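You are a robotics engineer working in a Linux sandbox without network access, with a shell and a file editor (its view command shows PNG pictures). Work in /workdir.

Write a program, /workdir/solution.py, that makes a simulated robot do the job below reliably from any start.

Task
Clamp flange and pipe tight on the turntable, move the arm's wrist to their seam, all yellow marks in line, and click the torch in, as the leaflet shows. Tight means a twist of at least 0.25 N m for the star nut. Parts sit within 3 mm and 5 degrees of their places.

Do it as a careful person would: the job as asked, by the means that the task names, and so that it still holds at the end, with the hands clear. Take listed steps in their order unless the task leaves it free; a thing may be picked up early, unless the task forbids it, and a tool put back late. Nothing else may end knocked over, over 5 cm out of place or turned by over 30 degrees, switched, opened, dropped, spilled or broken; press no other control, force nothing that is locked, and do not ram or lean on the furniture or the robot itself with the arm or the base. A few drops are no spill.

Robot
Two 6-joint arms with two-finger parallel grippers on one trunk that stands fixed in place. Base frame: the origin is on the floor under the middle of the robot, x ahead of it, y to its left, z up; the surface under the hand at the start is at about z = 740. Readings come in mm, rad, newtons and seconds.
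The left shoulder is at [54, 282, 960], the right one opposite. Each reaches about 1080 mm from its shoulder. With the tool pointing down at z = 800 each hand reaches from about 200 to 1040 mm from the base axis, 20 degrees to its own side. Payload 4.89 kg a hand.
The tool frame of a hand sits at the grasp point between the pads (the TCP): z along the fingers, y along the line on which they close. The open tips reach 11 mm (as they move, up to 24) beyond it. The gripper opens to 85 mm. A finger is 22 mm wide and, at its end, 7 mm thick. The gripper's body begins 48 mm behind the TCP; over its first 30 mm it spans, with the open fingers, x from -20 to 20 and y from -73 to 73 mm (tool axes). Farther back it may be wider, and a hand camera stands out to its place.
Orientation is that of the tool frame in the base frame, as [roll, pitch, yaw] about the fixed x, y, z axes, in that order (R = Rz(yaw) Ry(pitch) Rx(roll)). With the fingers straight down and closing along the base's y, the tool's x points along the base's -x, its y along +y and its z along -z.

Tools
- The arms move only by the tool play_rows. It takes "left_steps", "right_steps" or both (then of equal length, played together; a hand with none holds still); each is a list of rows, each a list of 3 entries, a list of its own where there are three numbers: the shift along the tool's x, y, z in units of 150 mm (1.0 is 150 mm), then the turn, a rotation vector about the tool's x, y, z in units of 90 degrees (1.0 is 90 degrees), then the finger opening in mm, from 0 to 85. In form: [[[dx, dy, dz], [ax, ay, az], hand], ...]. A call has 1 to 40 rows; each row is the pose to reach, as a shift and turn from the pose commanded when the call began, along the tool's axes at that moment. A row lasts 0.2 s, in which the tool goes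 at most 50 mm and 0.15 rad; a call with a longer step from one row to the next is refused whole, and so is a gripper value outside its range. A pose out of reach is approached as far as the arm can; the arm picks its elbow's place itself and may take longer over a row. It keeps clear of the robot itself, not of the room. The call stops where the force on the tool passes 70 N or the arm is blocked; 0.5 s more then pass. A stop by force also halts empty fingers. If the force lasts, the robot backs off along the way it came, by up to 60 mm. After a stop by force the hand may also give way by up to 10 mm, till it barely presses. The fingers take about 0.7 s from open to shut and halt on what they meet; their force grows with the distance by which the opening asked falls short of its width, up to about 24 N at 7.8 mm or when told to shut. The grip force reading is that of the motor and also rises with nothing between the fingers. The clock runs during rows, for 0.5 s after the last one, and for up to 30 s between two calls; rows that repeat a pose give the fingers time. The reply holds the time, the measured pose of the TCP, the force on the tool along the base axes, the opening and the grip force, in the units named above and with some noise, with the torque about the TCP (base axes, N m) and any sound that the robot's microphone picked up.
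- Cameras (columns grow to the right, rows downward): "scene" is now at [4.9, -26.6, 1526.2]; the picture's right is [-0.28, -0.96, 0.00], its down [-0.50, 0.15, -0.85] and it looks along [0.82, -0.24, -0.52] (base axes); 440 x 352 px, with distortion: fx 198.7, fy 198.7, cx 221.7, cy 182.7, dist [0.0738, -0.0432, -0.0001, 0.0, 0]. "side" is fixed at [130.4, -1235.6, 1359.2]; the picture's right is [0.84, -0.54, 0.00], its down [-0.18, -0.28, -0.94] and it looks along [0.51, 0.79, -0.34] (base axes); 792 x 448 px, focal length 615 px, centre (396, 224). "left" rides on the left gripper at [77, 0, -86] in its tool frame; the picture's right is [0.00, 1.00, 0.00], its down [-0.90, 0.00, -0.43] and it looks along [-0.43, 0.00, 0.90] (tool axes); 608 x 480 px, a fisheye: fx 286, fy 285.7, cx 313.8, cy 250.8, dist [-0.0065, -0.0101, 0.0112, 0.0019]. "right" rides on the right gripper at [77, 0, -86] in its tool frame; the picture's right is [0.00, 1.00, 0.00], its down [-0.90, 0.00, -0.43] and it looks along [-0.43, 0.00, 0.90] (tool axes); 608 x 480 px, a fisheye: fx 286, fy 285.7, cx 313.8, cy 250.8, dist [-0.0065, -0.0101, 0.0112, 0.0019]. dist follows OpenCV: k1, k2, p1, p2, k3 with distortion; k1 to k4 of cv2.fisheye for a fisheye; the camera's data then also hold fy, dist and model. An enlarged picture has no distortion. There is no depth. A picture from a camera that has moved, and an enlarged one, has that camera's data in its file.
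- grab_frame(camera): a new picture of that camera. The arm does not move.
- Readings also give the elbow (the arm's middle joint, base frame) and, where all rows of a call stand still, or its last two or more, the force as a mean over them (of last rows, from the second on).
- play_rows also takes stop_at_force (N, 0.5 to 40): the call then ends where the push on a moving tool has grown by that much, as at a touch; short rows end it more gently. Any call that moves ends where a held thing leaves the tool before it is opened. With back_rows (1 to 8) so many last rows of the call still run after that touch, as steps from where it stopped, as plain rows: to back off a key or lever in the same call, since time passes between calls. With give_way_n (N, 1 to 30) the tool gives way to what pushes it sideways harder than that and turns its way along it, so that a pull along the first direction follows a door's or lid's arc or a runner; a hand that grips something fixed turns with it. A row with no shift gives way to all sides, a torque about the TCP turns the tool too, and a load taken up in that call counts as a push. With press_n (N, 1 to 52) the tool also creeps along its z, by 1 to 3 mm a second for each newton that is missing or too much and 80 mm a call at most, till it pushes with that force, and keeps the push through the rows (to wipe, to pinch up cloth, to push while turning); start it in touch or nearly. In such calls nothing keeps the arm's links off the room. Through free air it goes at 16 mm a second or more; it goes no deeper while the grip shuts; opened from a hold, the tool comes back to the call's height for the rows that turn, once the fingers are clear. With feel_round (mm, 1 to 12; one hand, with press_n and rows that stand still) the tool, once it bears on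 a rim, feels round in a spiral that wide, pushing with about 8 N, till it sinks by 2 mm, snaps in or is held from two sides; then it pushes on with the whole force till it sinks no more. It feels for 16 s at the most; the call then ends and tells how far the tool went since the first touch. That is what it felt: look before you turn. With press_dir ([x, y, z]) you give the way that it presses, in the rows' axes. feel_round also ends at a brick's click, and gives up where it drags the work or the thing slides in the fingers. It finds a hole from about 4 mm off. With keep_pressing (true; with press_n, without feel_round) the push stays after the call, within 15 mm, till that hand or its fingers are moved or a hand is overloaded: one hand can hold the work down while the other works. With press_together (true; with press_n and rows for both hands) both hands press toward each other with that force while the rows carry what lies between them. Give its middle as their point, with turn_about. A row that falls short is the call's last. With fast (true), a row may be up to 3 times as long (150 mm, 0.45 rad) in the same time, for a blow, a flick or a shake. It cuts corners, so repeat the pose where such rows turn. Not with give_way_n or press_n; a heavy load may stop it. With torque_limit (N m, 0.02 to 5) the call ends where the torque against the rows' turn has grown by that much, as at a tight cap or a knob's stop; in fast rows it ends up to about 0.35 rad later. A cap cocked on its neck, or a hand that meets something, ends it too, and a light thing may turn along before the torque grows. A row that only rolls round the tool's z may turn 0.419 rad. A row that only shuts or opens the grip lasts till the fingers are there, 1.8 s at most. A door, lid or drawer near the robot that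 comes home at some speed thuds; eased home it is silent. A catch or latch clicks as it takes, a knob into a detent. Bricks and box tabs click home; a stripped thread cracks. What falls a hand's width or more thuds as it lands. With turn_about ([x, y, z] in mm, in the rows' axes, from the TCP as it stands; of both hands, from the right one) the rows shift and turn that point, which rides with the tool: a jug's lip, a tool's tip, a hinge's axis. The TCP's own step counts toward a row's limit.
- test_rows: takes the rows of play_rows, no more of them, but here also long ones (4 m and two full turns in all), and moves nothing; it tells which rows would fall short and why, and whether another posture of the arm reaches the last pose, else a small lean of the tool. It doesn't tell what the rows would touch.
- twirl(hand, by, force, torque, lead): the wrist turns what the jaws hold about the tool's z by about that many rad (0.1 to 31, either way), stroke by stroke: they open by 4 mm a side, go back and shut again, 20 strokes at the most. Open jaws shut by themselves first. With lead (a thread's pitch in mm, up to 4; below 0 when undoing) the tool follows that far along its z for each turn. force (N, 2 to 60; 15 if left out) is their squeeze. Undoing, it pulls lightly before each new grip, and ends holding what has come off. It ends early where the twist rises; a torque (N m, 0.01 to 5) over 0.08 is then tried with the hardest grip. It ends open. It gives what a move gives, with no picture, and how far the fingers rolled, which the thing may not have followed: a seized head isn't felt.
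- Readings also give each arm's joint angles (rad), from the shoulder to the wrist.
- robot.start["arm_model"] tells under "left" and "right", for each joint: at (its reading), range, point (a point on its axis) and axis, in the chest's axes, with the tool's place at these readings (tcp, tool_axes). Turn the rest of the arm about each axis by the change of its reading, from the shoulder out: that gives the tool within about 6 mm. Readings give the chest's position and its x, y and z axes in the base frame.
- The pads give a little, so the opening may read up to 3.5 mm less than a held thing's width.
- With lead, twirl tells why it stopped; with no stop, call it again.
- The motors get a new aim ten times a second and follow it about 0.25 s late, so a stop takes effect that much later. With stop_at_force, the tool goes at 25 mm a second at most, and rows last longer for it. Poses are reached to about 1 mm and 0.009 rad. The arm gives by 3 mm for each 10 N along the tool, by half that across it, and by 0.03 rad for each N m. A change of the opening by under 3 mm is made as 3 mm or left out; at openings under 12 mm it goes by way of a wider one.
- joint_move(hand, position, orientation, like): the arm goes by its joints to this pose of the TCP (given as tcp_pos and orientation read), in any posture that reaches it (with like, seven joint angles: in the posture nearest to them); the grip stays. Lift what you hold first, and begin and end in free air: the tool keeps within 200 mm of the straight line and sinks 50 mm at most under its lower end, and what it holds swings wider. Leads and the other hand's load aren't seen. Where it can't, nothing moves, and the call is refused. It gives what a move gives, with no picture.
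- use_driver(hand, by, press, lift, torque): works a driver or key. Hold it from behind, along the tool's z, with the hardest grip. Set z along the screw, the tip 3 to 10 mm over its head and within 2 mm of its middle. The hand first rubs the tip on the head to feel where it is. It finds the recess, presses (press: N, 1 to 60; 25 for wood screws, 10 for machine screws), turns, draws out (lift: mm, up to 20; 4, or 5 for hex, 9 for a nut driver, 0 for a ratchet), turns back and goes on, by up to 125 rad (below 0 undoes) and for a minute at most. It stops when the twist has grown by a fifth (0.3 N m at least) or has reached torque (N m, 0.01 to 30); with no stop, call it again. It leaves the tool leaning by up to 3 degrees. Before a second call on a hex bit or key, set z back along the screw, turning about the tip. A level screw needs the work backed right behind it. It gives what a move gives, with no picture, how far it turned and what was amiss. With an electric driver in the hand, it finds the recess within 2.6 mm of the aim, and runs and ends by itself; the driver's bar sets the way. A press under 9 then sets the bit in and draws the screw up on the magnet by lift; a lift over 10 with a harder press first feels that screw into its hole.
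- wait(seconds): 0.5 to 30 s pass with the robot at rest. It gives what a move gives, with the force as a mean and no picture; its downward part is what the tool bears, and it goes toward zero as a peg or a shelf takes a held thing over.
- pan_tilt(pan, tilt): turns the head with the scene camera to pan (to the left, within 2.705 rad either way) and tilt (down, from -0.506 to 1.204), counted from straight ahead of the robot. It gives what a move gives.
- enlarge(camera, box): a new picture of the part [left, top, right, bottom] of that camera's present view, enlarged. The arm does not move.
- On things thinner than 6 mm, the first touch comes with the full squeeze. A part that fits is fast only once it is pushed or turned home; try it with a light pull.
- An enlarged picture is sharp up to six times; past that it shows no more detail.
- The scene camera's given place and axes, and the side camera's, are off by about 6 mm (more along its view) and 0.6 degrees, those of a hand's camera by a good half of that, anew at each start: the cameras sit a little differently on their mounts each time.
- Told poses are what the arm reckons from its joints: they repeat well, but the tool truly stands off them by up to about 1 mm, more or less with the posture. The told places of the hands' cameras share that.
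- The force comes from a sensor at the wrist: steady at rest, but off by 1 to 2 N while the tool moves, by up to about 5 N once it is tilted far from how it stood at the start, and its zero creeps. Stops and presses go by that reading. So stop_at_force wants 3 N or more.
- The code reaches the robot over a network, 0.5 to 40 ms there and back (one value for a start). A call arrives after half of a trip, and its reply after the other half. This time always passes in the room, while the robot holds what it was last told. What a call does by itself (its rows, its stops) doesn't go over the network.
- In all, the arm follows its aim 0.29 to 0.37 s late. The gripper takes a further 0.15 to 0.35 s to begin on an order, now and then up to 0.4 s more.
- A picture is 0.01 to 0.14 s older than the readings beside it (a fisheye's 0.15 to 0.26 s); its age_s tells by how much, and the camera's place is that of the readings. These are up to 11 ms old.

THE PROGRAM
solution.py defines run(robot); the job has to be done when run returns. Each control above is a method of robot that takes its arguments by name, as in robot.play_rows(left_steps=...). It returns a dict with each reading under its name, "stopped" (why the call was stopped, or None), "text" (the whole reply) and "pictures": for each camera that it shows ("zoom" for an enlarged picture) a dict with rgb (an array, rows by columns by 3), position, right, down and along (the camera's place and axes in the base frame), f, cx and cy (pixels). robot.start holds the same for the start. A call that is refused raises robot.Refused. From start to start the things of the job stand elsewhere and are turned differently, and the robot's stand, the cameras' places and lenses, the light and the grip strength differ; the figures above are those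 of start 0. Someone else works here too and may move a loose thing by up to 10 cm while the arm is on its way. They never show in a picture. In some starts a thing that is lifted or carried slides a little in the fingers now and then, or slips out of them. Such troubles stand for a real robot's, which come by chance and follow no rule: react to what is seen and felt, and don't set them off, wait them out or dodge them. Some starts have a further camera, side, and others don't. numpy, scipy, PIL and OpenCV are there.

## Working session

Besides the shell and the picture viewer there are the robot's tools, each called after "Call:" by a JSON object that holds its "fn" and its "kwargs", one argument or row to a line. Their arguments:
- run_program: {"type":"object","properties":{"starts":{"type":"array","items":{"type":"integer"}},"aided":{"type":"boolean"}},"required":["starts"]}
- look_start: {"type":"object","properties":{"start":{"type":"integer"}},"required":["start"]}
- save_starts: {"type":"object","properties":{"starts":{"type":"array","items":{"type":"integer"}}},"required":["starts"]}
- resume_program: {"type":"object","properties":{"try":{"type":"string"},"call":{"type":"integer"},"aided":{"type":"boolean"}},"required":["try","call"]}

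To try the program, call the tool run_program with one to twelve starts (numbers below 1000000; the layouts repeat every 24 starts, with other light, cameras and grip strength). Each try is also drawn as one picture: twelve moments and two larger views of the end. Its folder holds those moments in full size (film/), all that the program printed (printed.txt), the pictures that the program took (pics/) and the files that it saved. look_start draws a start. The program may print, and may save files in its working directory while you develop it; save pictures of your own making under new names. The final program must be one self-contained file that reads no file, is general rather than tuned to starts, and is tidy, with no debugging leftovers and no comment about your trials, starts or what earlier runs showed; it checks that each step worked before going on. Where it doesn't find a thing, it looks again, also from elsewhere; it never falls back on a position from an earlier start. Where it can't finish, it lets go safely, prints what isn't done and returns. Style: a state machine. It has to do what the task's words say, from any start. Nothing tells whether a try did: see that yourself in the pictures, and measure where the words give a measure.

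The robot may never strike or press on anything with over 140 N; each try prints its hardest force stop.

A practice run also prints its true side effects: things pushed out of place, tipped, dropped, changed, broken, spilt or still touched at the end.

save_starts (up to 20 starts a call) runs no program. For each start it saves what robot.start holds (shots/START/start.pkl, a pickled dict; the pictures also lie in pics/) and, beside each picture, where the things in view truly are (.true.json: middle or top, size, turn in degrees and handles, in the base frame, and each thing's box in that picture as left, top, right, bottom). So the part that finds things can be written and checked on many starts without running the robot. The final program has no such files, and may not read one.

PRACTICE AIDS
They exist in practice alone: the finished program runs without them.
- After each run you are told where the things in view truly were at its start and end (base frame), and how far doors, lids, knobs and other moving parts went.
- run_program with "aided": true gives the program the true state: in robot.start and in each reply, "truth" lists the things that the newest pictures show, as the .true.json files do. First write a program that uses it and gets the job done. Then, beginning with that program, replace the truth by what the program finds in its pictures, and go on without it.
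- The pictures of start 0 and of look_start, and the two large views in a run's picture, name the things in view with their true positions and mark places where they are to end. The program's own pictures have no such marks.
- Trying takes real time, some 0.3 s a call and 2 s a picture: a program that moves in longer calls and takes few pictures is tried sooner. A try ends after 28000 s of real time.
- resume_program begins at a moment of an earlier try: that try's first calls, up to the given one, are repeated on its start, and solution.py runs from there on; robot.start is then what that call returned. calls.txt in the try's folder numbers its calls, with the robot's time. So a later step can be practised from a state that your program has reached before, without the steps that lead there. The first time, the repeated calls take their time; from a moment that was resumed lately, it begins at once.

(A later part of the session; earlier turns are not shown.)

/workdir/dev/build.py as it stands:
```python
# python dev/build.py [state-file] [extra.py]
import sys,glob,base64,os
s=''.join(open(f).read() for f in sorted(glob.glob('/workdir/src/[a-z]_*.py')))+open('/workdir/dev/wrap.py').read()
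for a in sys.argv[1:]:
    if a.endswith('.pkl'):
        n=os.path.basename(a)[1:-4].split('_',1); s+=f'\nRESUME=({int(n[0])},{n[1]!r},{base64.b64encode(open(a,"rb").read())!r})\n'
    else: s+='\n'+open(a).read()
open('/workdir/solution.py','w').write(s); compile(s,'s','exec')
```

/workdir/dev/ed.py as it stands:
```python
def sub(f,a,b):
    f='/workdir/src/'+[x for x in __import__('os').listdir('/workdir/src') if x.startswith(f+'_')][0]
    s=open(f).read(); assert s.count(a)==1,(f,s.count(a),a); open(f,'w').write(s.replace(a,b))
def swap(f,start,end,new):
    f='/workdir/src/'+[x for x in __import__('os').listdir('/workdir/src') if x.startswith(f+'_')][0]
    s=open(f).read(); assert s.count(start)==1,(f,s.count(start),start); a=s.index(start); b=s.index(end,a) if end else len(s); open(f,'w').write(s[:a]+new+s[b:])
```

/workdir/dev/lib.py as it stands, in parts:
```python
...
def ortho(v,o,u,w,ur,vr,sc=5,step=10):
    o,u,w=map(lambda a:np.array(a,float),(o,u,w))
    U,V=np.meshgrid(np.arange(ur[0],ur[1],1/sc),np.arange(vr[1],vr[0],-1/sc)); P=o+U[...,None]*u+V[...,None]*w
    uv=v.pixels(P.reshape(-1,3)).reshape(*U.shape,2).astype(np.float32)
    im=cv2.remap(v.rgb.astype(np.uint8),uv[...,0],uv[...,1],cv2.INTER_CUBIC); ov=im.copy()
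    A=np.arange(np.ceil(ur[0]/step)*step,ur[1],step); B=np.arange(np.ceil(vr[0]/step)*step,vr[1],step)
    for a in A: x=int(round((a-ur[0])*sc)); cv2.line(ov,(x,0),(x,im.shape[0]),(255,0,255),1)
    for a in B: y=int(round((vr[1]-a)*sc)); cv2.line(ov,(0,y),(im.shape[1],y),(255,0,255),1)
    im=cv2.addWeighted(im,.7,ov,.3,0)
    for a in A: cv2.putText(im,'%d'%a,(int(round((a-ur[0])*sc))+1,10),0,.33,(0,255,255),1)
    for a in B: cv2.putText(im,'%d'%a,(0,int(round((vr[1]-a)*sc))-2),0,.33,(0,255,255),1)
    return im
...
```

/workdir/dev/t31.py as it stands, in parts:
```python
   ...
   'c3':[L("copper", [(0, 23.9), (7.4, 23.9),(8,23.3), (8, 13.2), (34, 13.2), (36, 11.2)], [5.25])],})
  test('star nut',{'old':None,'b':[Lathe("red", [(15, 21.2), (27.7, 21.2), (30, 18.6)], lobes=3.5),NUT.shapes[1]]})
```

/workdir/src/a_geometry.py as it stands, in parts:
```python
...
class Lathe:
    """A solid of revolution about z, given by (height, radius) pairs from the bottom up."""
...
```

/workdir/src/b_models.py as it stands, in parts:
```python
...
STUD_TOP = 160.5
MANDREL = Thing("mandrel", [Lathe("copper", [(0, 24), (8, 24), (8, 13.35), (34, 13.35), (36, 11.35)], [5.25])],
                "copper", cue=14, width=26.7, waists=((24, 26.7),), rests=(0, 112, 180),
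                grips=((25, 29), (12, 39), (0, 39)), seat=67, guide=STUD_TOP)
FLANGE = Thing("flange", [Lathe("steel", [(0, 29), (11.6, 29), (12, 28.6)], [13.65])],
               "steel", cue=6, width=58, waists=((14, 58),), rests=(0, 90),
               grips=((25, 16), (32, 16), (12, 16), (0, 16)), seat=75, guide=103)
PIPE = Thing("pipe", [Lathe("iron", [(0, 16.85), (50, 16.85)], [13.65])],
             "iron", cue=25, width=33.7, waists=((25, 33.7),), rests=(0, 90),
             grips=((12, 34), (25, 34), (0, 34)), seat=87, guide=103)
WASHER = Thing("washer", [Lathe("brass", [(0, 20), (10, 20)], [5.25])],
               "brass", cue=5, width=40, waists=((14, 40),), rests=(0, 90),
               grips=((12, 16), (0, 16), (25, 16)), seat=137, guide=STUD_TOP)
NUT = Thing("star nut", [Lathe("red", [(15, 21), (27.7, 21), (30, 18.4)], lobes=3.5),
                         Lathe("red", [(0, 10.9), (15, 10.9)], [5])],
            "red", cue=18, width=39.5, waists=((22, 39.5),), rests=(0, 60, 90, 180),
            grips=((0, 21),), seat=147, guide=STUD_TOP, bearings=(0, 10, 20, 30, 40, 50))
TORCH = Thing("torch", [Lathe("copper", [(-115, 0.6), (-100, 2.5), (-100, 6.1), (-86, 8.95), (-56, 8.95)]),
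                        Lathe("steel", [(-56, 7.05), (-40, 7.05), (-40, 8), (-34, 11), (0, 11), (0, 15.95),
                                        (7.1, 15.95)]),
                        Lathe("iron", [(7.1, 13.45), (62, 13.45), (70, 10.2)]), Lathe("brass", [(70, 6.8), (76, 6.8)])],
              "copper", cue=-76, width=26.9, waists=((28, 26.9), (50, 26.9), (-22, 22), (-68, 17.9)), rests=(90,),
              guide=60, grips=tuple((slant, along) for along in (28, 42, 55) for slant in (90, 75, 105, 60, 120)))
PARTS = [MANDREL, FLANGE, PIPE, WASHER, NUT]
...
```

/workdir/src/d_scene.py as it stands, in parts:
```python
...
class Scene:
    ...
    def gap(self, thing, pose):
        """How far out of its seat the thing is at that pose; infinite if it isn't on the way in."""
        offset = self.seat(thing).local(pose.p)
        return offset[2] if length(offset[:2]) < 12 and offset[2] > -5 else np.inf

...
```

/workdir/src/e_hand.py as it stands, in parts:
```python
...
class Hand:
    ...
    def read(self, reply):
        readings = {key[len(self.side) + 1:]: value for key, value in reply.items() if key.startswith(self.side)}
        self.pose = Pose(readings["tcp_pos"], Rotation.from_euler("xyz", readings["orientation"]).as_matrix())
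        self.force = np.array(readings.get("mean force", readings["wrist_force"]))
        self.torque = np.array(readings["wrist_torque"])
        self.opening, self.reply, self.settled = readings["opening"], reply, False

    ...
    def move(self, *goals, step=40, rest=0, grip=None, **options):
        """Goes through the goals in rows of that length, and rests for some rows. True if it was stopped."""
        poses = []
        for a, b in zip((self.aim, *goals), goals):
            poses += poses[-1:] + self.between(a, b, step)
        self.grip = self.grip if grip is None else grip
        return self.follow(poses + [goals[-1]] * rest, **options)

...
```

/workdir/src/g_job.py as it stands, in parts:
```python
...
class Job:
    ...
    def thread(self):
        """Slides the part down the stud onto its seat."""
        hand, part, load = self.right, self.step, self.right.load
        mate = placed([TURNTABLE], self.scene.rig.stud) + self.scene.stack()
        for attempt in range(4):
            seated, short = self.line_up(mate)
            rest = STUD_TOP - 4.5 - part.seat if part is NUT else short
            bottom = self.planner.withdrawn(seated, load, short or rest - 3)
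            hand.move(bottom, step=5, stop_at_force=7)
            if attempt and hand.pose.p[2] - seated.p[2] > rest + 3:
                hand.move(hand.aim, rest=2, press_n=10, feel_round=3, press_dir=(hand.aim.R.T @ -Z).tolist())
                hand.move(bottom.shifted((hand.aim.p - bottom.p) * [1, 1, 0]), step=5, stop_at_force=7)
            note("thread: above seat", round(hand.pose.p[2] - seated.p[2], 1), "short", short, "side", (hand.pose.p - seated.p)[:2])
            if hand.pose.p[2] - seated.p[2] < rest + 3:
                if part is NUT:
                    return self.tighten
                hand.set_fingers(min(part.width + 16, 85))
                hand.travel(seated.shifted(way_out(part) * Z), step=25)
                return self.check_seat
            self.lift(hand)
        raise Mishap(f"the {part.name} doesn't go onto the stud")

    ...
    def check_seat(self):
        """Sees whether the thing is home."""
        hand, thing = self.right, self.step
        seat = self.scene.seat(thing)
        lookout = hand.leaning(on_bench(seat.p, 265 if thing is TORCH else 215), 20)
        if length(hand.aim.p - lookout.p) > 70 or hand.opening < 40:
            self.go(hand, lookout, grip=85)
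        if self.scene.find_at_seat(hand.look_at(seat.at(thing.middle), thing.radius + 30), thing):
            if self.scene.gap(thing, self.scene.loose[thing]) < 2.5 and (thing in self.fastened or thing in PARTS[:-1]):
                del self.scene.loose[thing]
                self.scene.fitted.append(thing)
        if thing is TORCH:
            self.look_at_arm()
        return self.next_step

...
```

```bash
cd /workdir && cat > /tmp/e3.py <<'EOF'
exec(open('/workdir/dev/ed.py').read())
sub('b','''[Lathe("copper", [(0, 24), (8, 24), (8, 13.35), (34, 13.35), (36, 11.35)], [5.25])],''','''[Lathe("copper", [(0, 23.4), (0.5, 23.9), (7.5, 23.9), (8, 23.4), (8, 13.3), (34, 13.3),
                                            (36, 11.3)], [5.25])],''')
sub('b','[(0, 29), (11.6, 29), (12, 28.6)], [13.65]','[(0, 28.4), (0.5, 28.9), (11.5, 28.9), (12, 28.4)], [13.6]')
sub('b','[(0, 16.85), (50, 16.85)], [13.65]','[(0, 16.8), (50, 16.8)], [13.6]')
sub('b','[(0, 20), (10, 20)], [5.25]','[(0, 19.45), (0.5, 19.95), (9.5, 19.95), (10, 19.45)], [5.25]')
sub('b','[(15, 21), (27.7, 21), (30, 18.4)]','[(15, 21.2), (27.7, 21.2), (30, 18.6)]')
s=open('/workdir/src/g_job.py').read()
s=s.replace('hand.move(bottom, step=5, stop_at_force=7)','hand.move(bottom, step=5, stop_at_force=9)').replace('* [1, 1, 0]), step=5, stop_at_force=7)','* [1, 1, 0]), step=5, stop_at_force=9)')
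open('/workdir/src/g_job.py','w').write(s)
sub('g','''            if self.scene.gap(thing, self.scene.loose[thing]) < 2.5 and (thing in self.fastened or thing in PARTS[:-1]):''','''            home = self.scene.gap(thing, self.scene.loose[thing]) < (4 if thing is TORCH else 2.5)
            if home and (thing in self.fastened or thing not in (NUT, TORCH)):''')
EOF
python /tmp/e3.py && python dev/build.py; awk '/^== approach mandrel/{f=1} f' runs/016_start13/log.txt | cut -c1-200 | sed -E 's/np.float32//g' | head -40;  awk '/slipped/{f=1} f' runs/016_start8/log.txt | cut -c1-200 | sed -E 's/np.float32//g' | head -36
```

```text
== approach mandrel call 25
 26   32.4 r [744.2  83.   98.1] z [0.36, 0.21, -0.91] q6 -3 F [ 0.5  0.2 -2.1] T [0.03, -0.04, 0.04] op 49.2 
 27   33.4 r [745.4  82.7  97.9] z [0.37, 0.21, -0.91] q6 -3 F [ 0.6  0.2 -2.4] T [0.08, -0.03, 0.07] op 49.2 
       view 28 look_at right
identify mandrel [(1.3), (0.85), (0.56)] [749.   84.6 740. ] [0. 0. 1.]
 29   34.8 r [745.3  82.8  97.9] z [0.37, 0.21, -0.91] q6 -3 F [ 0.  -0.1 -2.1] T [0.06, -0.1, 0.04] op 49.2 
== pick mandrel call 29
 30   37.8 r [745.9  82.3  37.7] z [0.37, 0.21, -0.91] q6 -3 F [ 0.5  0.4 -2. ] T [-0.01, -0.02, 0.05] op 49.2 
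 31   39.9 r [745.7  82.3  37.8] z [0.37, 0.21, -0.91] q6 -3 F [ 0.2  0.4 -1.8] T [0.1, -0.01, 0.08] op 26.0 
 32   41.3 r [745.6  82.   97.5] z [0.37, 0.21, -0.91] q6 -3 F [ 0.7  0.3 -4.7] T [0.03, 0.0, 0.04] op 26.0 
== thread mandrel call 32
 33   42.9 r [749.1  74.4 173.2] z [0.37, 0.2, -0.91] q6 -2 F [ 0.6  0.6 -1.9] T [-0.04, 0.0, 0.02] op 0.0 stopped in row 5 (right hand): the held thing left the tool; the commanded pose is now the me
!! mishap the mandrel slipped out
== recover mandrel call 33
 34   44.1 r [749.1  74.1 173.3] z [0.37, 0.2, -0.91] q6 -2 F [ 0.6  0.5 -2.6] T [-0.02, -0.06, 0.02] op 20.0 
 35   46.4 r [734.3  65.8 209.2] z [0.37, 0.2, -0.91] q6 -2 F [ 0.7  0.2 -2.7] T [0.06, -0.03, 0.05] op 20.0 
== next_step mandrel call 35
== find mandrel call 35
 36   48.4 r [640.4 -52.1 390.2] z [0.34, 0.0, -0.94] q6 23 F [ 0.4  0.2 -1.6] T [-0.04, -0.03, -0.01] op 85.2 
 37   49.4 r [640.3 -52.1 390. ] z [0.34, 0.0, -0.94] q6 22 F [ 0.6  0.  -1.8] T [-0.03, -0.04, 0.0] op 85.2 
       view 38 look right
       view 39 look_at right
identify mandrel [(1.31), (0.88), (1.0)] [766.2  24.5 740. ] [-0. -0.  1.]
== approach mandrel call 39
 40   52.8 r [762.3  25.7  97.4] z [0.4, -0.11, -0.91] q6 40 F [ 0.3 -0.2 -0.5] T [0.01, -0.02, 0.03] op 49.2 
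 41   53.8 r [761.8  25.5  97.9] z [0.41, -0.11, -0.91] q6 40 F [ 0.4 -0.4 -0.9] T [0.02, -0.08, 0.03] op 49.2 
       view 42 look_at right
identify mandrel [(1.2), (0.99), (0.64)] [766.6  23.7 740. ] [-0. -0.  1.]
 43   55.3 r [762.7  24.9  98. ] z [0.41, -0.11, -0.91] q6 40 F [ 0.1  0.  -1. ] T [-0.02, -0.06, 0.01] op 49.2 
== pick mandrel call 43
 44   58.3 r [762.2  24.6  37.9] z [0.41, -0.11, -0.91] q6 40 F [ 0.4 -0.2 -1. ] T [0.01, -0.02, 0.03] op 49.2 
 45   59.5 r [762.1  24.8  38.1] z [0.41, -0.11, -0.91] q6 40 F [ 0.3 -0.1 -0.8] T [0.06, -0.03, 0.05] op 26.4 
 46   61.0 r [762.2  24.1  97.9] z [0.4, -0.11, -0.91] q6 40 F [ 0.7  0.  -4. ] T [-0.01, -0.03, -0.01] op 26.4 
== thread mandrel call 46
 47   63.9 r [816.2 -83.3 216.2] z [0.41, 0.08, -0.91] q6 5 F [ 0.5  0.3 -4.4] T [-0.02, -0.04, 0.01] op 26.4 
 48   65.0 r [815.7 -83.1 216.1] z [0.41, 0.08, -0.91] q6 5 F [ 0.6  0.2 -4.4] T [0.0, 0.01, 0.03] op 26.4 
       view 49 look_at right
load mandrel [1.35, 1.32, 1.31, 0.98, 0.92, 0.82, 0.81] moved [-0.2 -1.1  0.2] [-0.1 -0.1  0.1] mate [ 0.  -0.1  0. ]
 50   67.3 r [816.2 -81.9 210. ] z [0.41, 0.08, -0.91] q6 5 F [ 1.   0.1 -3.9] T [-0.01, 0.04, 0.05] op 26.4 
 51   72.0 r [816.7 -81.7 112.8] z [0.42, 0.07, -0.91] q6 5 F [ 4.   0.9 -2.9] T [-0.02, -0.05, 0.04] op 26.4 
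!! mishap the pipe slipped out
== recover pipe call 64
 65   94.4 r [921.6 169.9 101.2] z [0.53, 0.31, -0.79] q6 -3 F [ 1.9 -0.2 -0.4] T [0.04, 0.17, 0.07] op 20.1 
 66   96.7 r [900.  157.7 132.9] z [0.53, 0.31, -0.79] q6 -3 F [ 2.2 -0.7  0.4] T [0.09, 0.3, 0.17] op 20.1 
== check_seat pipe call 66
 67   98.4 r [870.1 -30.4 215.1] z [0.31, 0.15, -0.94] q6 -0 F [ 0.9  0.  -0.6] T [0.0, 0.12, 0.02] op 85.1 
 68   99.4 r [870.2 -30.3 215.2] z [0.31, 0.15, -0.94] q6 -0 F [ 0.7 -0.1 -0.5] T [0.05, 0.12, 0.04] op 85.1 
       view 69 look_at right
at seat pipe 0.38 [-0.1  0.4 20.5] [-0.004, -0.006, 1.0]
== next_step pipe call 69
== find pipe call 69
 70  101.5 r [690.4  -1.3 390.4] z [0.35, 0.0, -0.94] q6 25 F [ 1.9 -0.4 -1.7] T [0.07, 0.19, 0.04] op 85.1 
 71  102.5 r [690.2  -1.2 390.4] z [0.34, 0.0, -0.94] q6 25 F [ 1.7 -0.7 -1.2] T [0.11, 0.18, 0.05] op 85.1 
       view 72 look right
       view 73 look_at right
identify pipe [(1.32), (0.93)] [928.5 174.3 740. ] [-0. -0.  1.]
== approach pipe call 73
 74  116.1 r [923.4 171.5 102.2] z [0.53, 0.31, -0.79] q6 -3 F [ 2.  -0.7  0.4] T [0.1, 0.25, 0.16] op 56.4 
 75  117.1 r [923.7 171.4 101.5] z [0.53, 0.31, -0.79] q6 -3 F [ 1.2 -0.2  0.6] T [-0.02, 0.21, 0.06] op 56.4 
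       view 76 look_at right
identify pipe [(1.32), (0.95)] [928.4 173.7 739.9] [ 0. -0.  1.]
 77  118.5 r [923.9 170.4 101.7] z [0.53, 0.31, -0.79] q6 -3 F [ 1.1 -0.2  0.2] T [0.03, 0.17, 0.08] op 56.4 
== pick pipe call 77
 78  121.5 r [923.6 170.7  41.8] z [0.53, 0.31, -0.79] q6 -3 F [ 1.7 -0.2  1.2] T [-0.01, 0.29, 0.11] op 56.4 
 79  123.0 r [923.6 170.6  41.7] z [0.53, 0.31, -0.79] q6 -3 F [ 2.  -0.4  1.6] T [0.01, 0.37, 0.17] op 33.3 
 80  124.5 r [923.8 170.6 101.1] z [0.53, 0.31, -0.79] q6 -3 F [ 1.5 -0.3 -1.5] T [0.06, 0.17, 0.1] op 33.3 
== set_down pipe call 80
 81  126.6 r [754.9  91.1 101.3] z [0.53, 0.31, -0.79] q6 -2 F [ 2.1 -0.3 -0.5] T [0.03, 0.32, 0.13] op 33.3 
 82  127.7 r [755.1  91.3  63.4] z [0.53, 0.31, -0.79] q6 -2 F [ 1.6 -0.8 -0.1] T [0.06, 0.29, 0.15] op 33.3 
 83  129.9 r [754.6  91.5  41.6] z [0.53, 0.31, -0.79] q6 -2 F [ 1.7 -0.6  1.1] T [0.05, 0.22, 0.13] op 33.3 stopped in row 7 (right hand): the force on the tool changed by as much as was asked; the c
 84  131.3 r [754.6  91.6  41.6] z [0.53, 0.31, -0.79] q6 -2 F [ 1.7 -0.9  0.8] T [0.06, 0.29, 0.17] op 51.5 
 85  132.6 r [754.6  91.5 100.5] z [0.53, 0.31, -0.79] q6 -2 F [ 1.7  0.  -0.5] T [0.04, 0.17, 0.07] op 51.5 
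== next_step pipe call 85
== approach pipe call 85
 86  134.1 r [757.7  93.1 102.2] z [0.18, 0.11, -0.98] q6 -3 F [ 0.3 -0.2 -0.2] T [0.03, 0.05, 0.03] op 56.4 
 87  135.2 r [757.9  93.  102.2] z [0.18, 0.11, -0.98] q6 -3 F [ 0.3 -0.4 -0.3] T [0.06, 0.01, 0.02] op 56.4 
```

Call:
{"fn": "run_program", "kwargs": {
  "starts": [0,1,2,6,7,9,10,11,12,14,15,16]
}}

```text
start 0: the program ran to its end; ended at 559 s after 221 calls; force stops 0; side effects: none; picture: runs/017_start0/film.png
truly, at the start (base frame, mm): copper mandrel middle [706.0, -52.0, 758.0], turned -99.0 degrees; steel flange middle [851.0, 43.0, 746.0], turned 94.0 degrees; pipe stub middle [718.0, 58.0, 765.0], turned -52.0 degrees; brass clamp washer middle [983.0, 39.0, 745.0], turned -174.0 degrees; star nut middle [796.0, 250.0, 755.0], turned -110.0 degrees; teaching torch middle [893.0, -489.0, 756.0], turned -45.0 degrees; forearm middle [788.0, -352.0, 910.0], turned to 45.0 degrees (shut 15.0, open 120.0); wrist middle [743.0, -412.0, 901.0], turned to 0.0 degrees (shut 0.0, open 60.0); upper arm middle [856.0, -340.0, 945.0], turned to 90.0 degrees (shut -15.0, open 105.0)
truly, at the end (base frame, mm): copper mandrel middle [820.0, -130.0, 825.0], turned -102.0 degrees; steel flange middle [820.0, -130.0, 821.0], turned 88.0 degrees; pipe stub middle [820.0, -130.0, 852.0], turned -56.0 degrees; brass clamp washer middle [820.0, -130.0, 882.0], turned 166.0 degrees; star nut middle [820.0, -130.0, 902.0], turned -157.0 degrees; teaching torch middle [820.0, -218.0, 897.0], turned -84.0 degrees
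truly, parts that move: forearm turns from 15 (shut) to 120 (open) degrees: 45 at the start, 44.6 to 90.3 on the way, 90.3 at the end; wrist turns from 0 (shut) to 60 (open) degrees: 0 at the start, 0 to 45.5 on the way, 45.4 at the end; upper arm turns from -15 (shut) to 105 (open) degrees: 90 at the start, -0.5 to 90.2 on the way, -0.2 at the end
end: attempts {'pipe': 2, 'washer': 2, 'star nut': 2, 'torch': 2}

start 1: the program ran to its end; ended at 501 s after 192 calls; force stops 0; side effects: none; picture: runs/017_start1/film.png
truly, at the start (base frame, mm): copper mandrel middle [844.0, 55.0, 758.0], turned 43.0 degrees; steel flange middle [728.0, 75.0, 746.0], turned 124.0 degrees; pipe stub middle [939.0, 47.0, 765.0], turned 107.0 degrees; brass clamp washer middle [722.0, 191.0, 745.0], turned 83.0 degrees; star nut middle [872.0, 166.0, 755.0], turned -170.0 degrees; teaching torch middle [908.0, -583.0, 756.0], turned -143.0 degrees; wrist middle [743.0, -412.0, 901.0], turned to 0.0 degrees (shut 0.0, open 60.0); forearm middle [788.0, -352.0, 910.0], turned to 45.0 degrees (shut 15.0, open 120.0); upper arm middle [856.0, -340.0, 945.0], turned to 90.0 degrees (shut -15.0, open 105.0)
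truly, at the end (base frame, mm): copper mandrel middle [820.0, -130.0, 825.0], turned 38.0 degrees; steel flange middle [820.0, -130.0, 821.0], turned 106.0 degrees; pipe stub middle [820.0, -130.0, 852.0], turned 57.0 degrees; brass clamp washer middle [820.0, -130.0, 882.0], turned 63.0 degrees; star nut middle [820.0, -130.0, 902.0], turned 140.0 degrees; teaching torch middle [821.0, -217.0, 897.0], turned 150.0 degrees
truly, parts that move: wrist turns from 0 (shut) to 60 (open) degrees: 0 at the start, 0 to 45.6 on the way, 45.4 at the end; forearm turns from 15 (shut) to 120 (open) degrees: 45 at the start, 44.7 to 90.8 on the way, 90.3 at the end; upper arm turns from -15 (shut) to 105 (open) degrees: 90 at the start, -0.7 to 90.5 on the way, -0.3 at the end
end: attempts {'star nut': 2, 'torch': 2}

start 2: the program ran to its end; ended at 482 s after 174 calls; force stops 0; side effects: none; picture: runs/017_start2/film.png
truly, at the start (base frame, mm): copper mandrel middle [736.0, 141.0, 758.0], turned 162.0 degrees; steel flange middle [679.0, -191.0, 746.0], turned 37.0 degrees; pipe stub middle [907.0, 12.0, 765.0], turned 82.0 degrees; brass clamp washer middle [696.0, -28.0, 745.0], turned -7.0 degrees; star nut middle [750.0, 52.0, 755.0], turned 103.0 degrees; teaching torch middle [822.0, -486.0, 756.0], turned -158.0 degrees; forearm middle [788.0, -352.0, 910.0], turned to 45.0 degrees (shut 15.0, open 120.0); wrist middle [743.0, -412.0, 901.0], turned to 0.0 degrees (shut 0.0, open 60.0); upper arm middle [856.0, -340.0, 945.0], turned to 90.0 degrees (shut -15.0, open 105.0)
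truly, at the end (base frame, mm): copper mandrel middle [820.0, -130.0, 825.0], turned 145.0 degrees; steel flange middle [820.0, -130.0, 821.0], turned 36.0 degrees; pipe stub middle [820.0, -130.0, 852.0], turned 77.0 degrees; brass clamp washer middle [820.0, -130.0, 882.0], turned -12.0 degrees; star nut middle [820.0, -130.0, 902.0], turned 51.0 degrees; teaching torch middle [820.0, -218.0, 897.0], turned 157.0 degrees
truly, parts that move: forearm turns from 15 (shut) to 120 (open) degrees: 45 at the start, 44.6 to 90.9 on the way, 90.3 at the end; wrist turns from 0 (shut) to 60 (open) degrees: 0 at the start, 0 to 45.6 on the way, 45.4 at the end; upper arm turns from -15 (shut) to 105 (open) degrees: 90 at the start, -0.4 to 90.1 on the way, -0.2 at the end
end: attempts {'torch': 2}

start 6: the program ran to its end; ended at 491 s after 184 calls; force stops 0; side effects: none; picture: runs/017_start6/film.png
truly, at the start (base frame, mm): copper mandrel middle [855.0, 89.0, 758.0], turned -64.0 degrees; steel flange middle [675.0, -139.0, 746.0], turned -159.0 degrees; pipe stub middle [662.0, 218.0, 765.0], turned -118.0 degrees; brass clamp washer middle [837.0, 190.0, 745.0], turned 149.0 degrees; star nut middle [691.0, 4.0, 755.0], turned 166.0 degrees; teaching torch middle [1042.0, -404.0, 756.0], turned -7.0 degrees; forearm middle [788.0, -302.0, 910.0], turned to 45.0 degrees (shut 15.0, open 120.0); wrist middle [743.0, -362.0, 901.0], turned to 0.0 degrees (shut 0.0, open 60.0); upper arm middle [856.0, -290.0, 945.0], turned to 90.0 degrees (shut -15.0, open 105.0)
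truly, at the end (base frame, mm): copper mandrel middle [820.0, -80.0, 825.0], turned -63.0 degrees; steel flange middle [820.0, -80.0, 821.0], turned -161.0 degrees; pipe stub middle [820.0, -80.0, 852.0], turned -127.0 degrees; brass clamp washer middle [820.0, -80.0, 882.0], turned 130.0 degrees; star nut middle [820.0, -80.0, 902.0], turned 137.0 degrees; teaching torch middle [820.0, -167.0, 897.0], turned 161.0 degrees
truly, parts that move: forearm turns from 15 (shut) to 120 (open) degrees: 45 at the start, 44.5 to 90.3 on the way, 90.1 at the end; wrist turns from 0 (shut) to 60 (open) degrees: 0 at the start, 0 to 45.5 on the way, 45.4 at the end; upper arm turns from -15 (shut) to 105 (open) degrees: 90 at the start, -0.2 to 90.2 on the way, -0.1 at the end
end: attempts {'torch': 3}

start 7: the program ran to its end; ended at 481 s after 171 calls; force stops 0; side effects: none; picture: runs/017_start7/film.png
truly, at the start (base frame, mm): copper mandrel middle [853.0, 97.0, 758.0], turned -42.0 degrees; steel flange middle [671.0, -36.0, 746.0], turned 93.0 degrees; pipe stub middle [813.0, 237.0, 765.0], turned -88.0 degrees; brass clamp washer middle [693.0, -197.0, 745.0], turned -74.0 degrees; star nut middle [682.0, 43.0, 755.0], turned 95.0 degrees; teaching torch middle [906.0, -453.0, 756.0], turned -112.0 degrees; forearm middle [788.0, -302.0, 910.0], turned to 45.0 degrees (shut 15.0, open 120.0); wrist middle [743.0, -362.0, 901.0], turned to 0.0 degrees (shut 0.0, open 60.0); upper arm middle [856.0, -290.0, 945.0], turned to 90.0 degrees (shut -15.0, open 105.0)
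truly, at the end (base frame, mm): copper mandrel middle [820.0, -80.0, 825.0], turned -36.0 degrees; steel flange middle [820.0, -80.0, 821.0], turned 72.0 degrees; pipe stub middle [820.0, -80.0, 852.0], turned -109.0 degrees; brass clamp washer middle [820.0, -80.0, 882.0], turned -69.0 degrees; star nut middle [820.0, -80.0, 902.0], turned 61.0 degrees; teaching torch middle [821.0, -167.0, 897.0], turned 139.0 degrees
truly, parts that move: forearm turns from 15 (shut) to 120 (open) degrees: 45 at the start, 44.1 to 91.3 on the way, 90.3 at the end; wrist turns from 0 (shut) to 60 (open) degrees: 0 at the start, 0 to 47.1 on the way, 45.4 at the end; upper arm turns from -15 (shut) to 105 (open) degrees: 90 at the start, -0.5 to 90.2 on the way, -0.3 at the end
end: attempts {'torch': 2}

start 9: the program ran to its end; ended at 518 s after 199 calls; force stops 0; side effects: none; picture: runs/017_start9/film.png
truly, at the start (base frame, mm): copper mandrel middle [847.0, 16.0, 758.0], turned -178.0 degrees; steel flange middle [687.0, -36.0, 746.0], turned 108.0 degrees; pipe stub middle [927.0, 22.0, 765.0], turned -140.0 degrees; brass clamp washer middle [910.0, 128.0, 745.0], turned -10.0 degrees; star nut middle [956.0, 220.0, 755.0], turned -24.0 degrees; teaching torch middle [801.0, -510.0, 756.0], turned 110.0 degrees; forearm middle [788.0, -352.0, 910.0], turned to 45.0 degrees (shut 15.0, open 120.0); wrist middle [743.0, -412.0, 901.0], turned to 0.0 degrees (shut 0.0, open 60.0); upper arm middle [856.0, -340.0, 945.0], turned to 90.0 degrees (shut -15.0, open 105.0)
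truly, at the end (base frame, mm): copper mandrel middle [820.0, -130.0, 825.0], turned 174.0 degrees; steel flange middle [819.0, -130.0, 821.0], turned 103.0 degrees; pipe stub middle [819.0, -130.0, 852.0], turned -145.0 degrees; brass clamp washer middle [820.0, -130.0, 882.0], turned -15.0 degrees; star nut middle [820.0, -130.0, 902.0], turned -78.0 degrees; teaching torch middle [821.0, -217.0, 897.0], turned 174.0 degrees
truly, parts that move: forearm turns from 15 (shut) to 120 (open) degrees: 45 at the start, 44.5 to 91.9 on the way, 90.2 at the end; wrist turns from 0 (shut) to 60 (open) degrees: 0 at the start, 0 to 45.4 on the way, 45.4 at the end; upper arm turns from -15 (shut) to 105 (open) degrees: 90 at the start, -0.5 to 90.3 on the way, -0.3 at the end
end: attempts {'star nut': 2, 'torch': 3}

start 10: the program ran to its end; ended at 500 s after 186 calls; force stops 0; side effects: none; picture: runs/017_start10/film.png
truly, at the start (base frame, mm): copper mandrel middle [803.0, 180.0, 758.0], turned -149.0 degrees; steel flange middle [679.0, -217.0, 746.0], turned 27.0 degrees; pipe stub middle [687.0, 15.0, 765.0], turned -1.0 degrees; brass clamp washer middle [663.0, 129.0, 745.0], turned -106.0 degrees; star nut middle [989.0, 139.0, 755.0], turned 39.0 degrees; teaching torch middle [865.0, -473.0, 756.0], turned 29.0 degrees; forearm middle [788.0, -352.0, 910.0], turned to 45.0 degrees (shut 15.0, open 120.0); wrist middle [743.0, -412.0, 901.0], turned to 0.0 degrees (shut 0.0, open 60.0); upper arm middle [856.0, -340.0, 945.0], turned to 90.0 degrees (shut -15.0, open 105.0)
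truly, at the end (base frame, mm): copper mandrel middle [820.0, -130.0, 825.0], turned -169.0 degrees; steel flange middle [820.0, -130.0, 821.0], turned 21.0 degrees; pipe stub middle [820.0, -130.0, 852.0], turned -6.0 degrees; brass clamp washer middle [820.0, -130.0, 882.0], turned -126.0 degrees; star nut middle [820.0, -130.0, 902.0], turned -18.0 degrees; teaching torch middle [821.0, -217.0, 897.0], turned 150.0 degrees
truly, parts that move: forearm turns from 15 (shut) to 120 (open) degrees: 45 at the start, 44.5 to 90.4 on the way, 90 at the end; wrist turns from 0 (shut) to 60 (open) degrees: 0 at the start, 0 to 45.5 on the way, 45.4 at the end; upper arm turns from -15 (shut) to 105 (open) degrees: 90 at the start, -0.6 to 90.2 on the way, -0.3 at the end
end: attempts {'star nut': 2, 'torch': 2}

start 11: the program ran to its end; ended at 547 s after 219 calls; force stops 0; side effects: none; picture: runs/017_start11/film.png
truly, at the start (base frame, mm): copper mandrel middle [654.0, -19.0, 758.0], turned -2.0 degrees; steel flange middle [715.0, -121.0, 746.0], turned -150.0 degrees; pipe stub middle [929.0, -11.0, 765.0], turned 58.0 degrees; brass clamp washer middle [848.0, 77.0, 745.0], turned -144.0 degrees; star nut middle [730.0, 140.0, 755.0], turned -137.0 degrees; teaching torch middle [782.0, -682.0, 756.0], turned -162.0 degrees; wrist middle [743.0, -412.0, 901.0], turned to 0.0 degrees (shut 0.0, open 60.0); forearm middle [788.0, -352.0, 910.0], turned to 45.0 degrees (shut 15.0, open 120.0); upper arm middle [856.0, -340.0, 945.0], turned to 90.0 degrees (shut -15.0, open 105.0)
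truly, at the end (base frame, mm): copper mandrel middle [820.0, -130.0, 825.0], turned -5.0 degrees; steel flange middle [819.0, -130.0, 821.0], turned -157.0 degrees; pipe stub middle [819.0, -130.0, 852.0], turned 53.0 degrees; brass clamp washer middle [820.0, -130.0, 882.0], turned -148.0 degrees; star nut middle [820.0, -130.0, 902.0], turned 173.0 degrees; teaching torch middle [820.0, -218.0, 897.0], turned 117.0 degrees
truly, parts that move: wrist turns from 0 (shut) to 60 (open) degrees: 0 at the start, 0 to 45.5 on the way, 45.4 at the end; forearm turns from 15 (shut) to 120 (open) degrees: 45 at the start, 44.7 to 90.5 on the way, 90.2 at the end; upper arm turns from -15 (shut) to 105 (open) degrees: 90 at the start, -0.5 to 90.1 on the way, -0.2 at the end
end: attempts {'torch': 6}

start 12: the program ran to its end; ended at 523 s after 202 calls; force stops 0; side effects: none; picture: runs/017_start12/film.png
truly, at the start (base frame, mm): copper mandrel middle [713.0, -50.0, 758.0], turned -82.0 degrees; steel flange middle [837.0, -97.0, 746.0], turned -119.0 degrees; pipe stub middle [659.0, -267.0, 765.0], turned -170.0 degrees; brass clamp washer middle [689.0, 37.0, 745.0], turned -82.0 degrees; star nut middle [915.0, 114.0, 755.0], turned 130.0 degrees; teaching torch middle [752.0, -740.0, 756.0], turned 72.0 degrees; forearm middle [788.0, -452.0, 910.0], turned to 45.0 degrees (shut 15.0, open 120.0); wrist middle [743.0, -512.0, 901.0], turned to 0.0 degrees (shut 0.0, open 60.0); upper arm middle [855.0, -440.0, 945.0], turned to 90.0 degrees (shut -15.0, open 105.0)
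truly, at the end (base frame, mm): copper mandrel middle [820.0, -230.0, 825.0], turned -99.0 degrees; steel flange middle [820.0, -230.0, 821.0], turned -89.0 degrees; pipe stub middle [820.0, -230.0, 852.0], turned -170.0 degrees; brass clamp washer middle [820.0, -230.0, 882.0], turned -105.0 degrees; star nut middle [820.0, -230.0, 902.0], turned 73.0 degrees; teaching torch middle [820.0, -317.0, 897.0], turned 150.0 degrees; wrist middle [829.0, -328.0, 893.0], turned to 45.4 degrees (shut 0.0, open 60.0)
truly, parts that move: forearm turns from 15 (shut) to 120 (open) degrees: 45 at the start, 44.6 to 90.5 on the way, 90.3 at the end; wrist turns from 0 (shut) to 60 (open) degrees: 0 at the start, 0 to 45.6 on the way, 45.4 at the end; upper arm turns from -15 (shut) to 105 (open) degrees: 90 at the start, -0.9 to 90.2 on the way, -0.3 at the end
end: attempts {'pipe': 2, 'star nut': 2, 'torch': 2}

start 14: the program ran to its end; ended at 524 s after 192 calls; force stops 0; side effects: none; picture: runs/017_start14/film.png
truly, at the start (base frame, mm): copper mandrel middle [682.0, 34.0, 758.0], turned 18.0 degrees; steel flange middle [856.0, 174.0, 746.0], turned -104.0 degrees; pipe stub middle [810.0, 287.0, 765.0], turned -126.0 degrees; brass clamp washer middle [796.0, 36.0, 745.0], turned -122.0 degrees; star nut middle [673.0, -77.0, 755.0], turned 17.0 degrees; teaching torch middle [778.0, -494.0, 756.0], turned -118.0 degrees; forearm middle [788.0, -352.0, 910.0], turned to 45.0 degrees (shut 15.0, open 120.0); wrist middle [743.0, -412.0, 901.0], turned to 0.0 degrees (shut 0.0, open 60.0); upper arm middle [856.0, -340.0, 945.0], turned to 90.0 degrees (shut -15.0, open 105.0)
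truly, at the end (base frame, mm): copper mandrel middle [820.0, -130.0, 825.0], turned -5.0 degrees; steel flange middle [820.0, -130.0, 821.0], turned -123.0 degrees; pipe stub middle [819.0, -130.0, 852.0], turned -145.0 degrees; brass clamp washer middle [820.0, -130.0, 882.0], turned -127.0 degrees; star nut middle [820.0, -130.0, 902.0], turned -33.0 degrees; teaching torch middle [820.0, -217.0, 897.0], turned 86.0 degrees
truly, parts that move: forearm turns from 15 (shut) to 120 (open) degrees: 45 at the start, 44.7 to 90.3 on the way, 90.2 at the end; wrist turns from 0 (shut) to 60 (open) degrees: 0 at the start, 0 to 45.5 on the way, 45.4 at the end; upper arm turns from -15 (shut) to 105 (open) degrees: 90 at the start, -0.5 to 90.1 on the way, -0.2 at the end
end: attempts {'pipe': 2, 'torch': 2}

start 15: the program ran to its end; ended at 258 s after 146 calls; force stops 0; side effects: none; picture: runs/017_start15/film.png
truly, at the start (base frame, mm): copper mandrel middle [887.0, 233.0, 758.0], turned 88.0 degrees; steel flange middle [663.0, -19.0, 746.0], turned 101.0 degrees; pipe stub middle [977.0, 154.0, 765.0], turned -169.0 degrees; brass clamp washer middle [695.0, 176.0, 745.0], turned 95.0 degrees; star nut middle [821.0, 5.0, 755.0], turned 166.0 degrees; teaching torch middle [874.0, -625.0, 756.0], turned 141.0 degrees; forearm middle [788.0, -352.0, 910.0], turned to 45.0 degrees (shut 15.0, open 120.0); wrist middle [743.0, -412.0, 901.0], turned to 0.0 degrees (shut 0.0, open 60.0); upper arm middle [856.0, -340.0, 945.0], turned to 90.0 degrees (shut -15.0, open 105.0)
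truly, at the end (base frame, mm): copper mandrel middle [820.0, -130.0, 825.0], turned 63.0 degrees; steel flange middle [820.0, -130.0, 821.0], turned 92.0 degrees; pipe stub middle [1004.0, 104.0, 765.0], turned -169.0 degrees; brass clamp washer middle [695.0, 176.0, 745.0], turned 95.0 degrees; star nut middle [821.0, 5.0, 755.0], turned 166.0 degrees; teaching torch middle [874.0, -625.0, 756.0], turned 141.0 degrees; wrist middle [743.0, -412.0, 901.0], turned to 0.0 degrees (shut 0.0, open 60.0); forearm middle [788.0, -352.0, 910.0], turned to 45.0 degrees (shut 15.0, open 120.0); upper arm middle [856.0, -340.0, 945.0], turned to 90.0 degrees (shut -15.0, open 105.0)
truly, parts that move: forearm turns from 15 (shut) to 120 (open) degrees: 45 at the start, 45 to 45 on the way, 45 at the end; wrist turns from 0 (shut) to 60 (open) degrees: 0 at the start, 0 to 0 on the way, 0 at the end; upper arm turns from -15 (shut) to 105 (open) degrees: 90 at the start, 90 to 90 on the way, 90 at the end
Not done: pipe, washer, star nut, wrist, forearm, upper arm, torch
end: attempts {'mandrel': 3, 'pipe': 15}

start 16: the program ran to its end; ended at 548 s after 214 calls; force stops 0; side effects: none; picture: runs/017_start16/film.png
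truly, at the start (base frame, mm): copper mandrel middle [790.0, 172.0, 758.0], turned 42.0 degrees; steel flange middle [793.0, -1.0, 746.0], turned 31.0 degrees; pipe stub middle [718.0, 58.0, 765.0], turned 100.0 degrees; brass clamp washer middle [947.0, 62.0, 745.0], turned -9.0 degrees; star nut middle [655.0, -165.0, 755.0], turned 49.0 degrees; teaching torch middle [878.0, -500.0, 756.0], turned 48.0 degrees; wrist middle [743.0, -412.0, 901.0], turned to 0.0 degrees (shut 0.0, open 60.0); forearm middle [788.0, -352.0, 910.0], turned to 45.0 degrees (shut 15.0, open 120.0); upper arm middle [856.0, -340.0, 945.0], turned to 90.0 degrees (shut -15.0, open 105.0)
truly, at the end (base frame, mm): copper mandrel middle [820.0, -130.0, 825.0], turned 25.0 degrees; steel flange middle [820.0, -130.0, 821.0], turned 70.0 degrees; pipe stub middle [819.0, -130.0, 852.0], turned 103.0 degrees; brass clamp washer middle [820.0, -130.0, 882.0], turned 19.0 degrees; star nut middle [820.0, -130.0, 902.0], turned 22.0 degrees; teaching torch middle [820.0, -217.0, 897.0], turned -34.0 degrees
truly, parts that move: wrist turns from 0 (shut) to 60 (open) degrees: 0 at the start, 0 to 45.6 on the way, 45.4 at the end; forearm turns from 15 (shut) to 120 (open) degrees: 45 at the start, 44.4 to 91.1 on the way, 90.1 at the end; upper arm turns from -15 (shut) to 105 (open) degrees: 90 at the start, -0.4 to 90.3 on the way, -0.2 at the end
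end: attempts {'pipe': 3, 'washer': 4, 'torch': 2}
```

```bash
cd /workdir; cat > dev/brief.sh <<'EOF'
# brief.sh run-dir [pattern to start from]
awk -v p="${2:-.}" '$0~p{f=1} f' runs/$1/log.txt | grep -v "view " | sed -E 's/np.float32//g; s/; the commanded.*//; s/ T \[[^]]*\]//; s/stopped in row ([0-9]+) \([a-z]+ hand\):/STOP\1/; s/the force on the tool changed by as much as was asked//' | cut -c1-170
EOF
for d in runs/017_*; do echo "## $d $(grep -c '^thread' $d/log.txt) threads, $(grep -c '^insert' $d/log.txt) inserts;" $(grep '^!!' $d/log.txt | sort | uniq -c); done; bash dev/brief.sh 017_start15 "approach pipe" | head -50
```

```text
## runs/017_start0 5 threads, 1 inserts;
## runs/017_start1 5 threads, 1 inserts;
## runs/017_start10 5 threads, 1 inserts;
## runs/017_start11 5 threads, 1 inserts; 2 !! mishap the torch slipped out
## runs/017_start12 5 threads, 1 inserts;
## runs/017_start14 6 threads, 1 inserts;
## runs/017_start15 2 threads, 0 inserts; 5 !! mishap neither hand can take the pipe where it is 1 !! mishap the mandrel slipped out
## runs/017_start16 5 threads, 1 inserts; 1 !! mishap the pipe slipped out 1 !! mishap the washer slipped out
## runs/017_start2 5 threads, 1 inserts;
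## runs/017_start6 5 threads, 1 inserts;
## runs/017_start7 5 threads, 1 inserts;
## runs/017_start9 5 threads, 1 inserts;
== approach pipe call 71
 72  110.6 r [ 498.7 -449.6  379.5] z [0.0, 0.0, -1.0] q6 -0 F [ 0.2 -0.4 -0.2] op 74.1 
 73  112.9 l [639.7 140.3 390.4] z [0.34, 0.0, -0.94] q6 -15 F [0.4 0.1 1.3] op 85.3 
 74  113.9 l [640.7 140.1 390.3] z [0.34, 0.0, -0.94] q6 -15 F [0.5 0.4 1.6] op 85.3 
calibrated left [3.72, -1.06, 0.7, 0.07, 0.35, 0.19]
 76  117.1 l [978.4 157.3 105.4] z [0.21, 0.0, -0.98] q6 -9 F [-0.4  0.   0.8] op 56.4 
 77  118.2 l [978.1 157.4 104.7] z [0.21, 0.0, -0.98] q6 -9 F [-0.3  0.3  0.8] op 56.4 
identify pipe [(0.49), (0.51)] [959.9 177.4 740. ] [-0.  0.  1.]
identify pipe [(1.11), (0.75)] [1006.7  102.6  740. ] [-0. -0.  1.]
 81  120.3 l [1002.6  103.8  101.6] z [0.4, -0.11, -0.91] q6 4 F [-0.3  0.4  1.6] op 56.4 
 82  121.3 l [1002.8  103.9  101.7] z [0.4, -0.11, -0.91] q6 4 F [-0.1  0.7  1.8] op 56.4 
identify pipe [(0.87), (0.8)] [1005.   104.6  740. ] [0. 0. 1.]
identify pipe [(0.77), (0.71)] [1005.7  104.1  740. ] [0. 0. 1.]
identify pipe [(0.87), (0.79)] [1005.3  104.9  740. ] [ 0. -0.  1.]
== next_step pipe call 86
== find pipe call 86
 87  126.9 l [500.8 451.  380.2] z [0.0, -0.0, -1.0] q6 0 F [ 0.2 -0.5 -0.2] op 56.4 
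 88  129.4 r [638.8 -99.9 390.3] z [0.34, -0.0, -0.94] q6 19 F [0.9 0.5 0.7] op 85.3 
 89  130.4 r [ 638.8 -100.   390.3] z [0.35, -0.0, -0.94] q6 19 F [0.4 0.3 0.6] op 85.3 
identify pipe [(1.37), (0.95)] [1005.1  105.4  740. ] [-0. -0.  1.]
== approach pipe call 91
 92  142.1 r [ 498.5 -450.   380. ] z [0.01, 0.01, -1.0] q6 -0 F [ 0.2 -0.1  0.1] op 84.7 
 93  145.9 l [1000.7  106.2  101.3] z [0.4, -0.11, -0.91] q6 4 F [1.1 0.7 1.1] op 56.4 
 94  146.9 l [1000.8  106.5  102.1] z [0.41, -0.11, -0.91] q6 4 F [0.8 0.7 0.8] op 56.4 
identify pipe [(0.89), (0.8)] [1005.2  105.   740. ] [ 0. -0.  1.]
identify pipe [(0.89), (0.8)] [1005.2  104.9  740. ] [ 0. -0.  1.]
== next_step pipe call 97
== find pipe call 97
 98  151.9 l [501.1 450.9 379.9] z [0.01, 0.0, -1.0] q6 0 F [-0.2  0.6 -0.1] op 56.4 
 99  154.6 r [638.8 -99.8 389.7] z [0.34, -0.0, -0.94] q6 19 F [0.  0.4 0.4] op 84.7 
100  155.7 r [638.8 -99.9 389.7] z [0.34, -0.0, -0.94] q6 19 F [0.4 0.3 0.5] op 84.7 
identify pipe [(1.49), (0.97)] [1005.2  105.2  740. ] [-0. -0.  1.]
== approach pipe call 102
103  167.2 r [ 498.2 -449.8  380.1] z [0.01, 0.0, -1.0] q6 -0 F [ 0.2 -0.2  0.1] op 84.7 
104  171.2 l [1001.1  106.   101.6] z [0.4, -0.11, -0.91] q6 4 F [0.5 0.3 1.3] op 56.4 
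105  172.3 l [1001.3  106.3  102. ] z [0.41, -0.11, -0.91] q6 4 F [0.7 0.3 1.5] op 56.4 
identify pipe [(0.9), (0.79)] [1005.3  105.2  740. ] [ 0. -0.  1.]
identify pipe [(0.87), (0.79)] [1005.2  105.2  740. ] [ 0. -0.  1.]
== next_step pipe call 108
== find pipe call 108
109  177.3 l [500.8 450.9 380. ] z [0.0, -0.0, -1.0] q6 0 F [ 0.4  0.  -0.6] op 56.4 
110  180.8 r [ 638.1 -100.8  390.1] z [0.34, -0.0, -0.94] q6 19 F [0.7 0.4 0.9] op 84.7 
111  181.8 r [ 638.1 -100.8  390.1] z [0.34, -0.0, -0.94] q6 19 F [0.6 0.4 0.8] op 84.7 
identify pipe [(1.49), (0.96)] [1004.8  105.   740. ] [-0. -0.  1.]
== approach pipe call 113
114  194.6 r [ 498.9 -449.8  379.4] z [0.0, -0.0, -1.0] q6 -0 F [ 0.  -0.4  0.2] op 84.7 
115  198.3 l [1000.3  105.9  101.8] z [0.4, -0.11, -0.91] q6 4 F [ 0.5 -0.1  0.9] op 56.4 
116  199.3 l [1000.8  105.9  102.2] z [0.4, -0.11, -0.91] q6 4 F [0.4 0.2 0.9] op 56.4 
identify pipe [(0.87), (0.78)] [1005.5  104.1  740. ] [0. 0. 1.]
identify pipe [(0.9), (0.79)] [1005.5  104.1  740. ] [0. 0. 1.]
```

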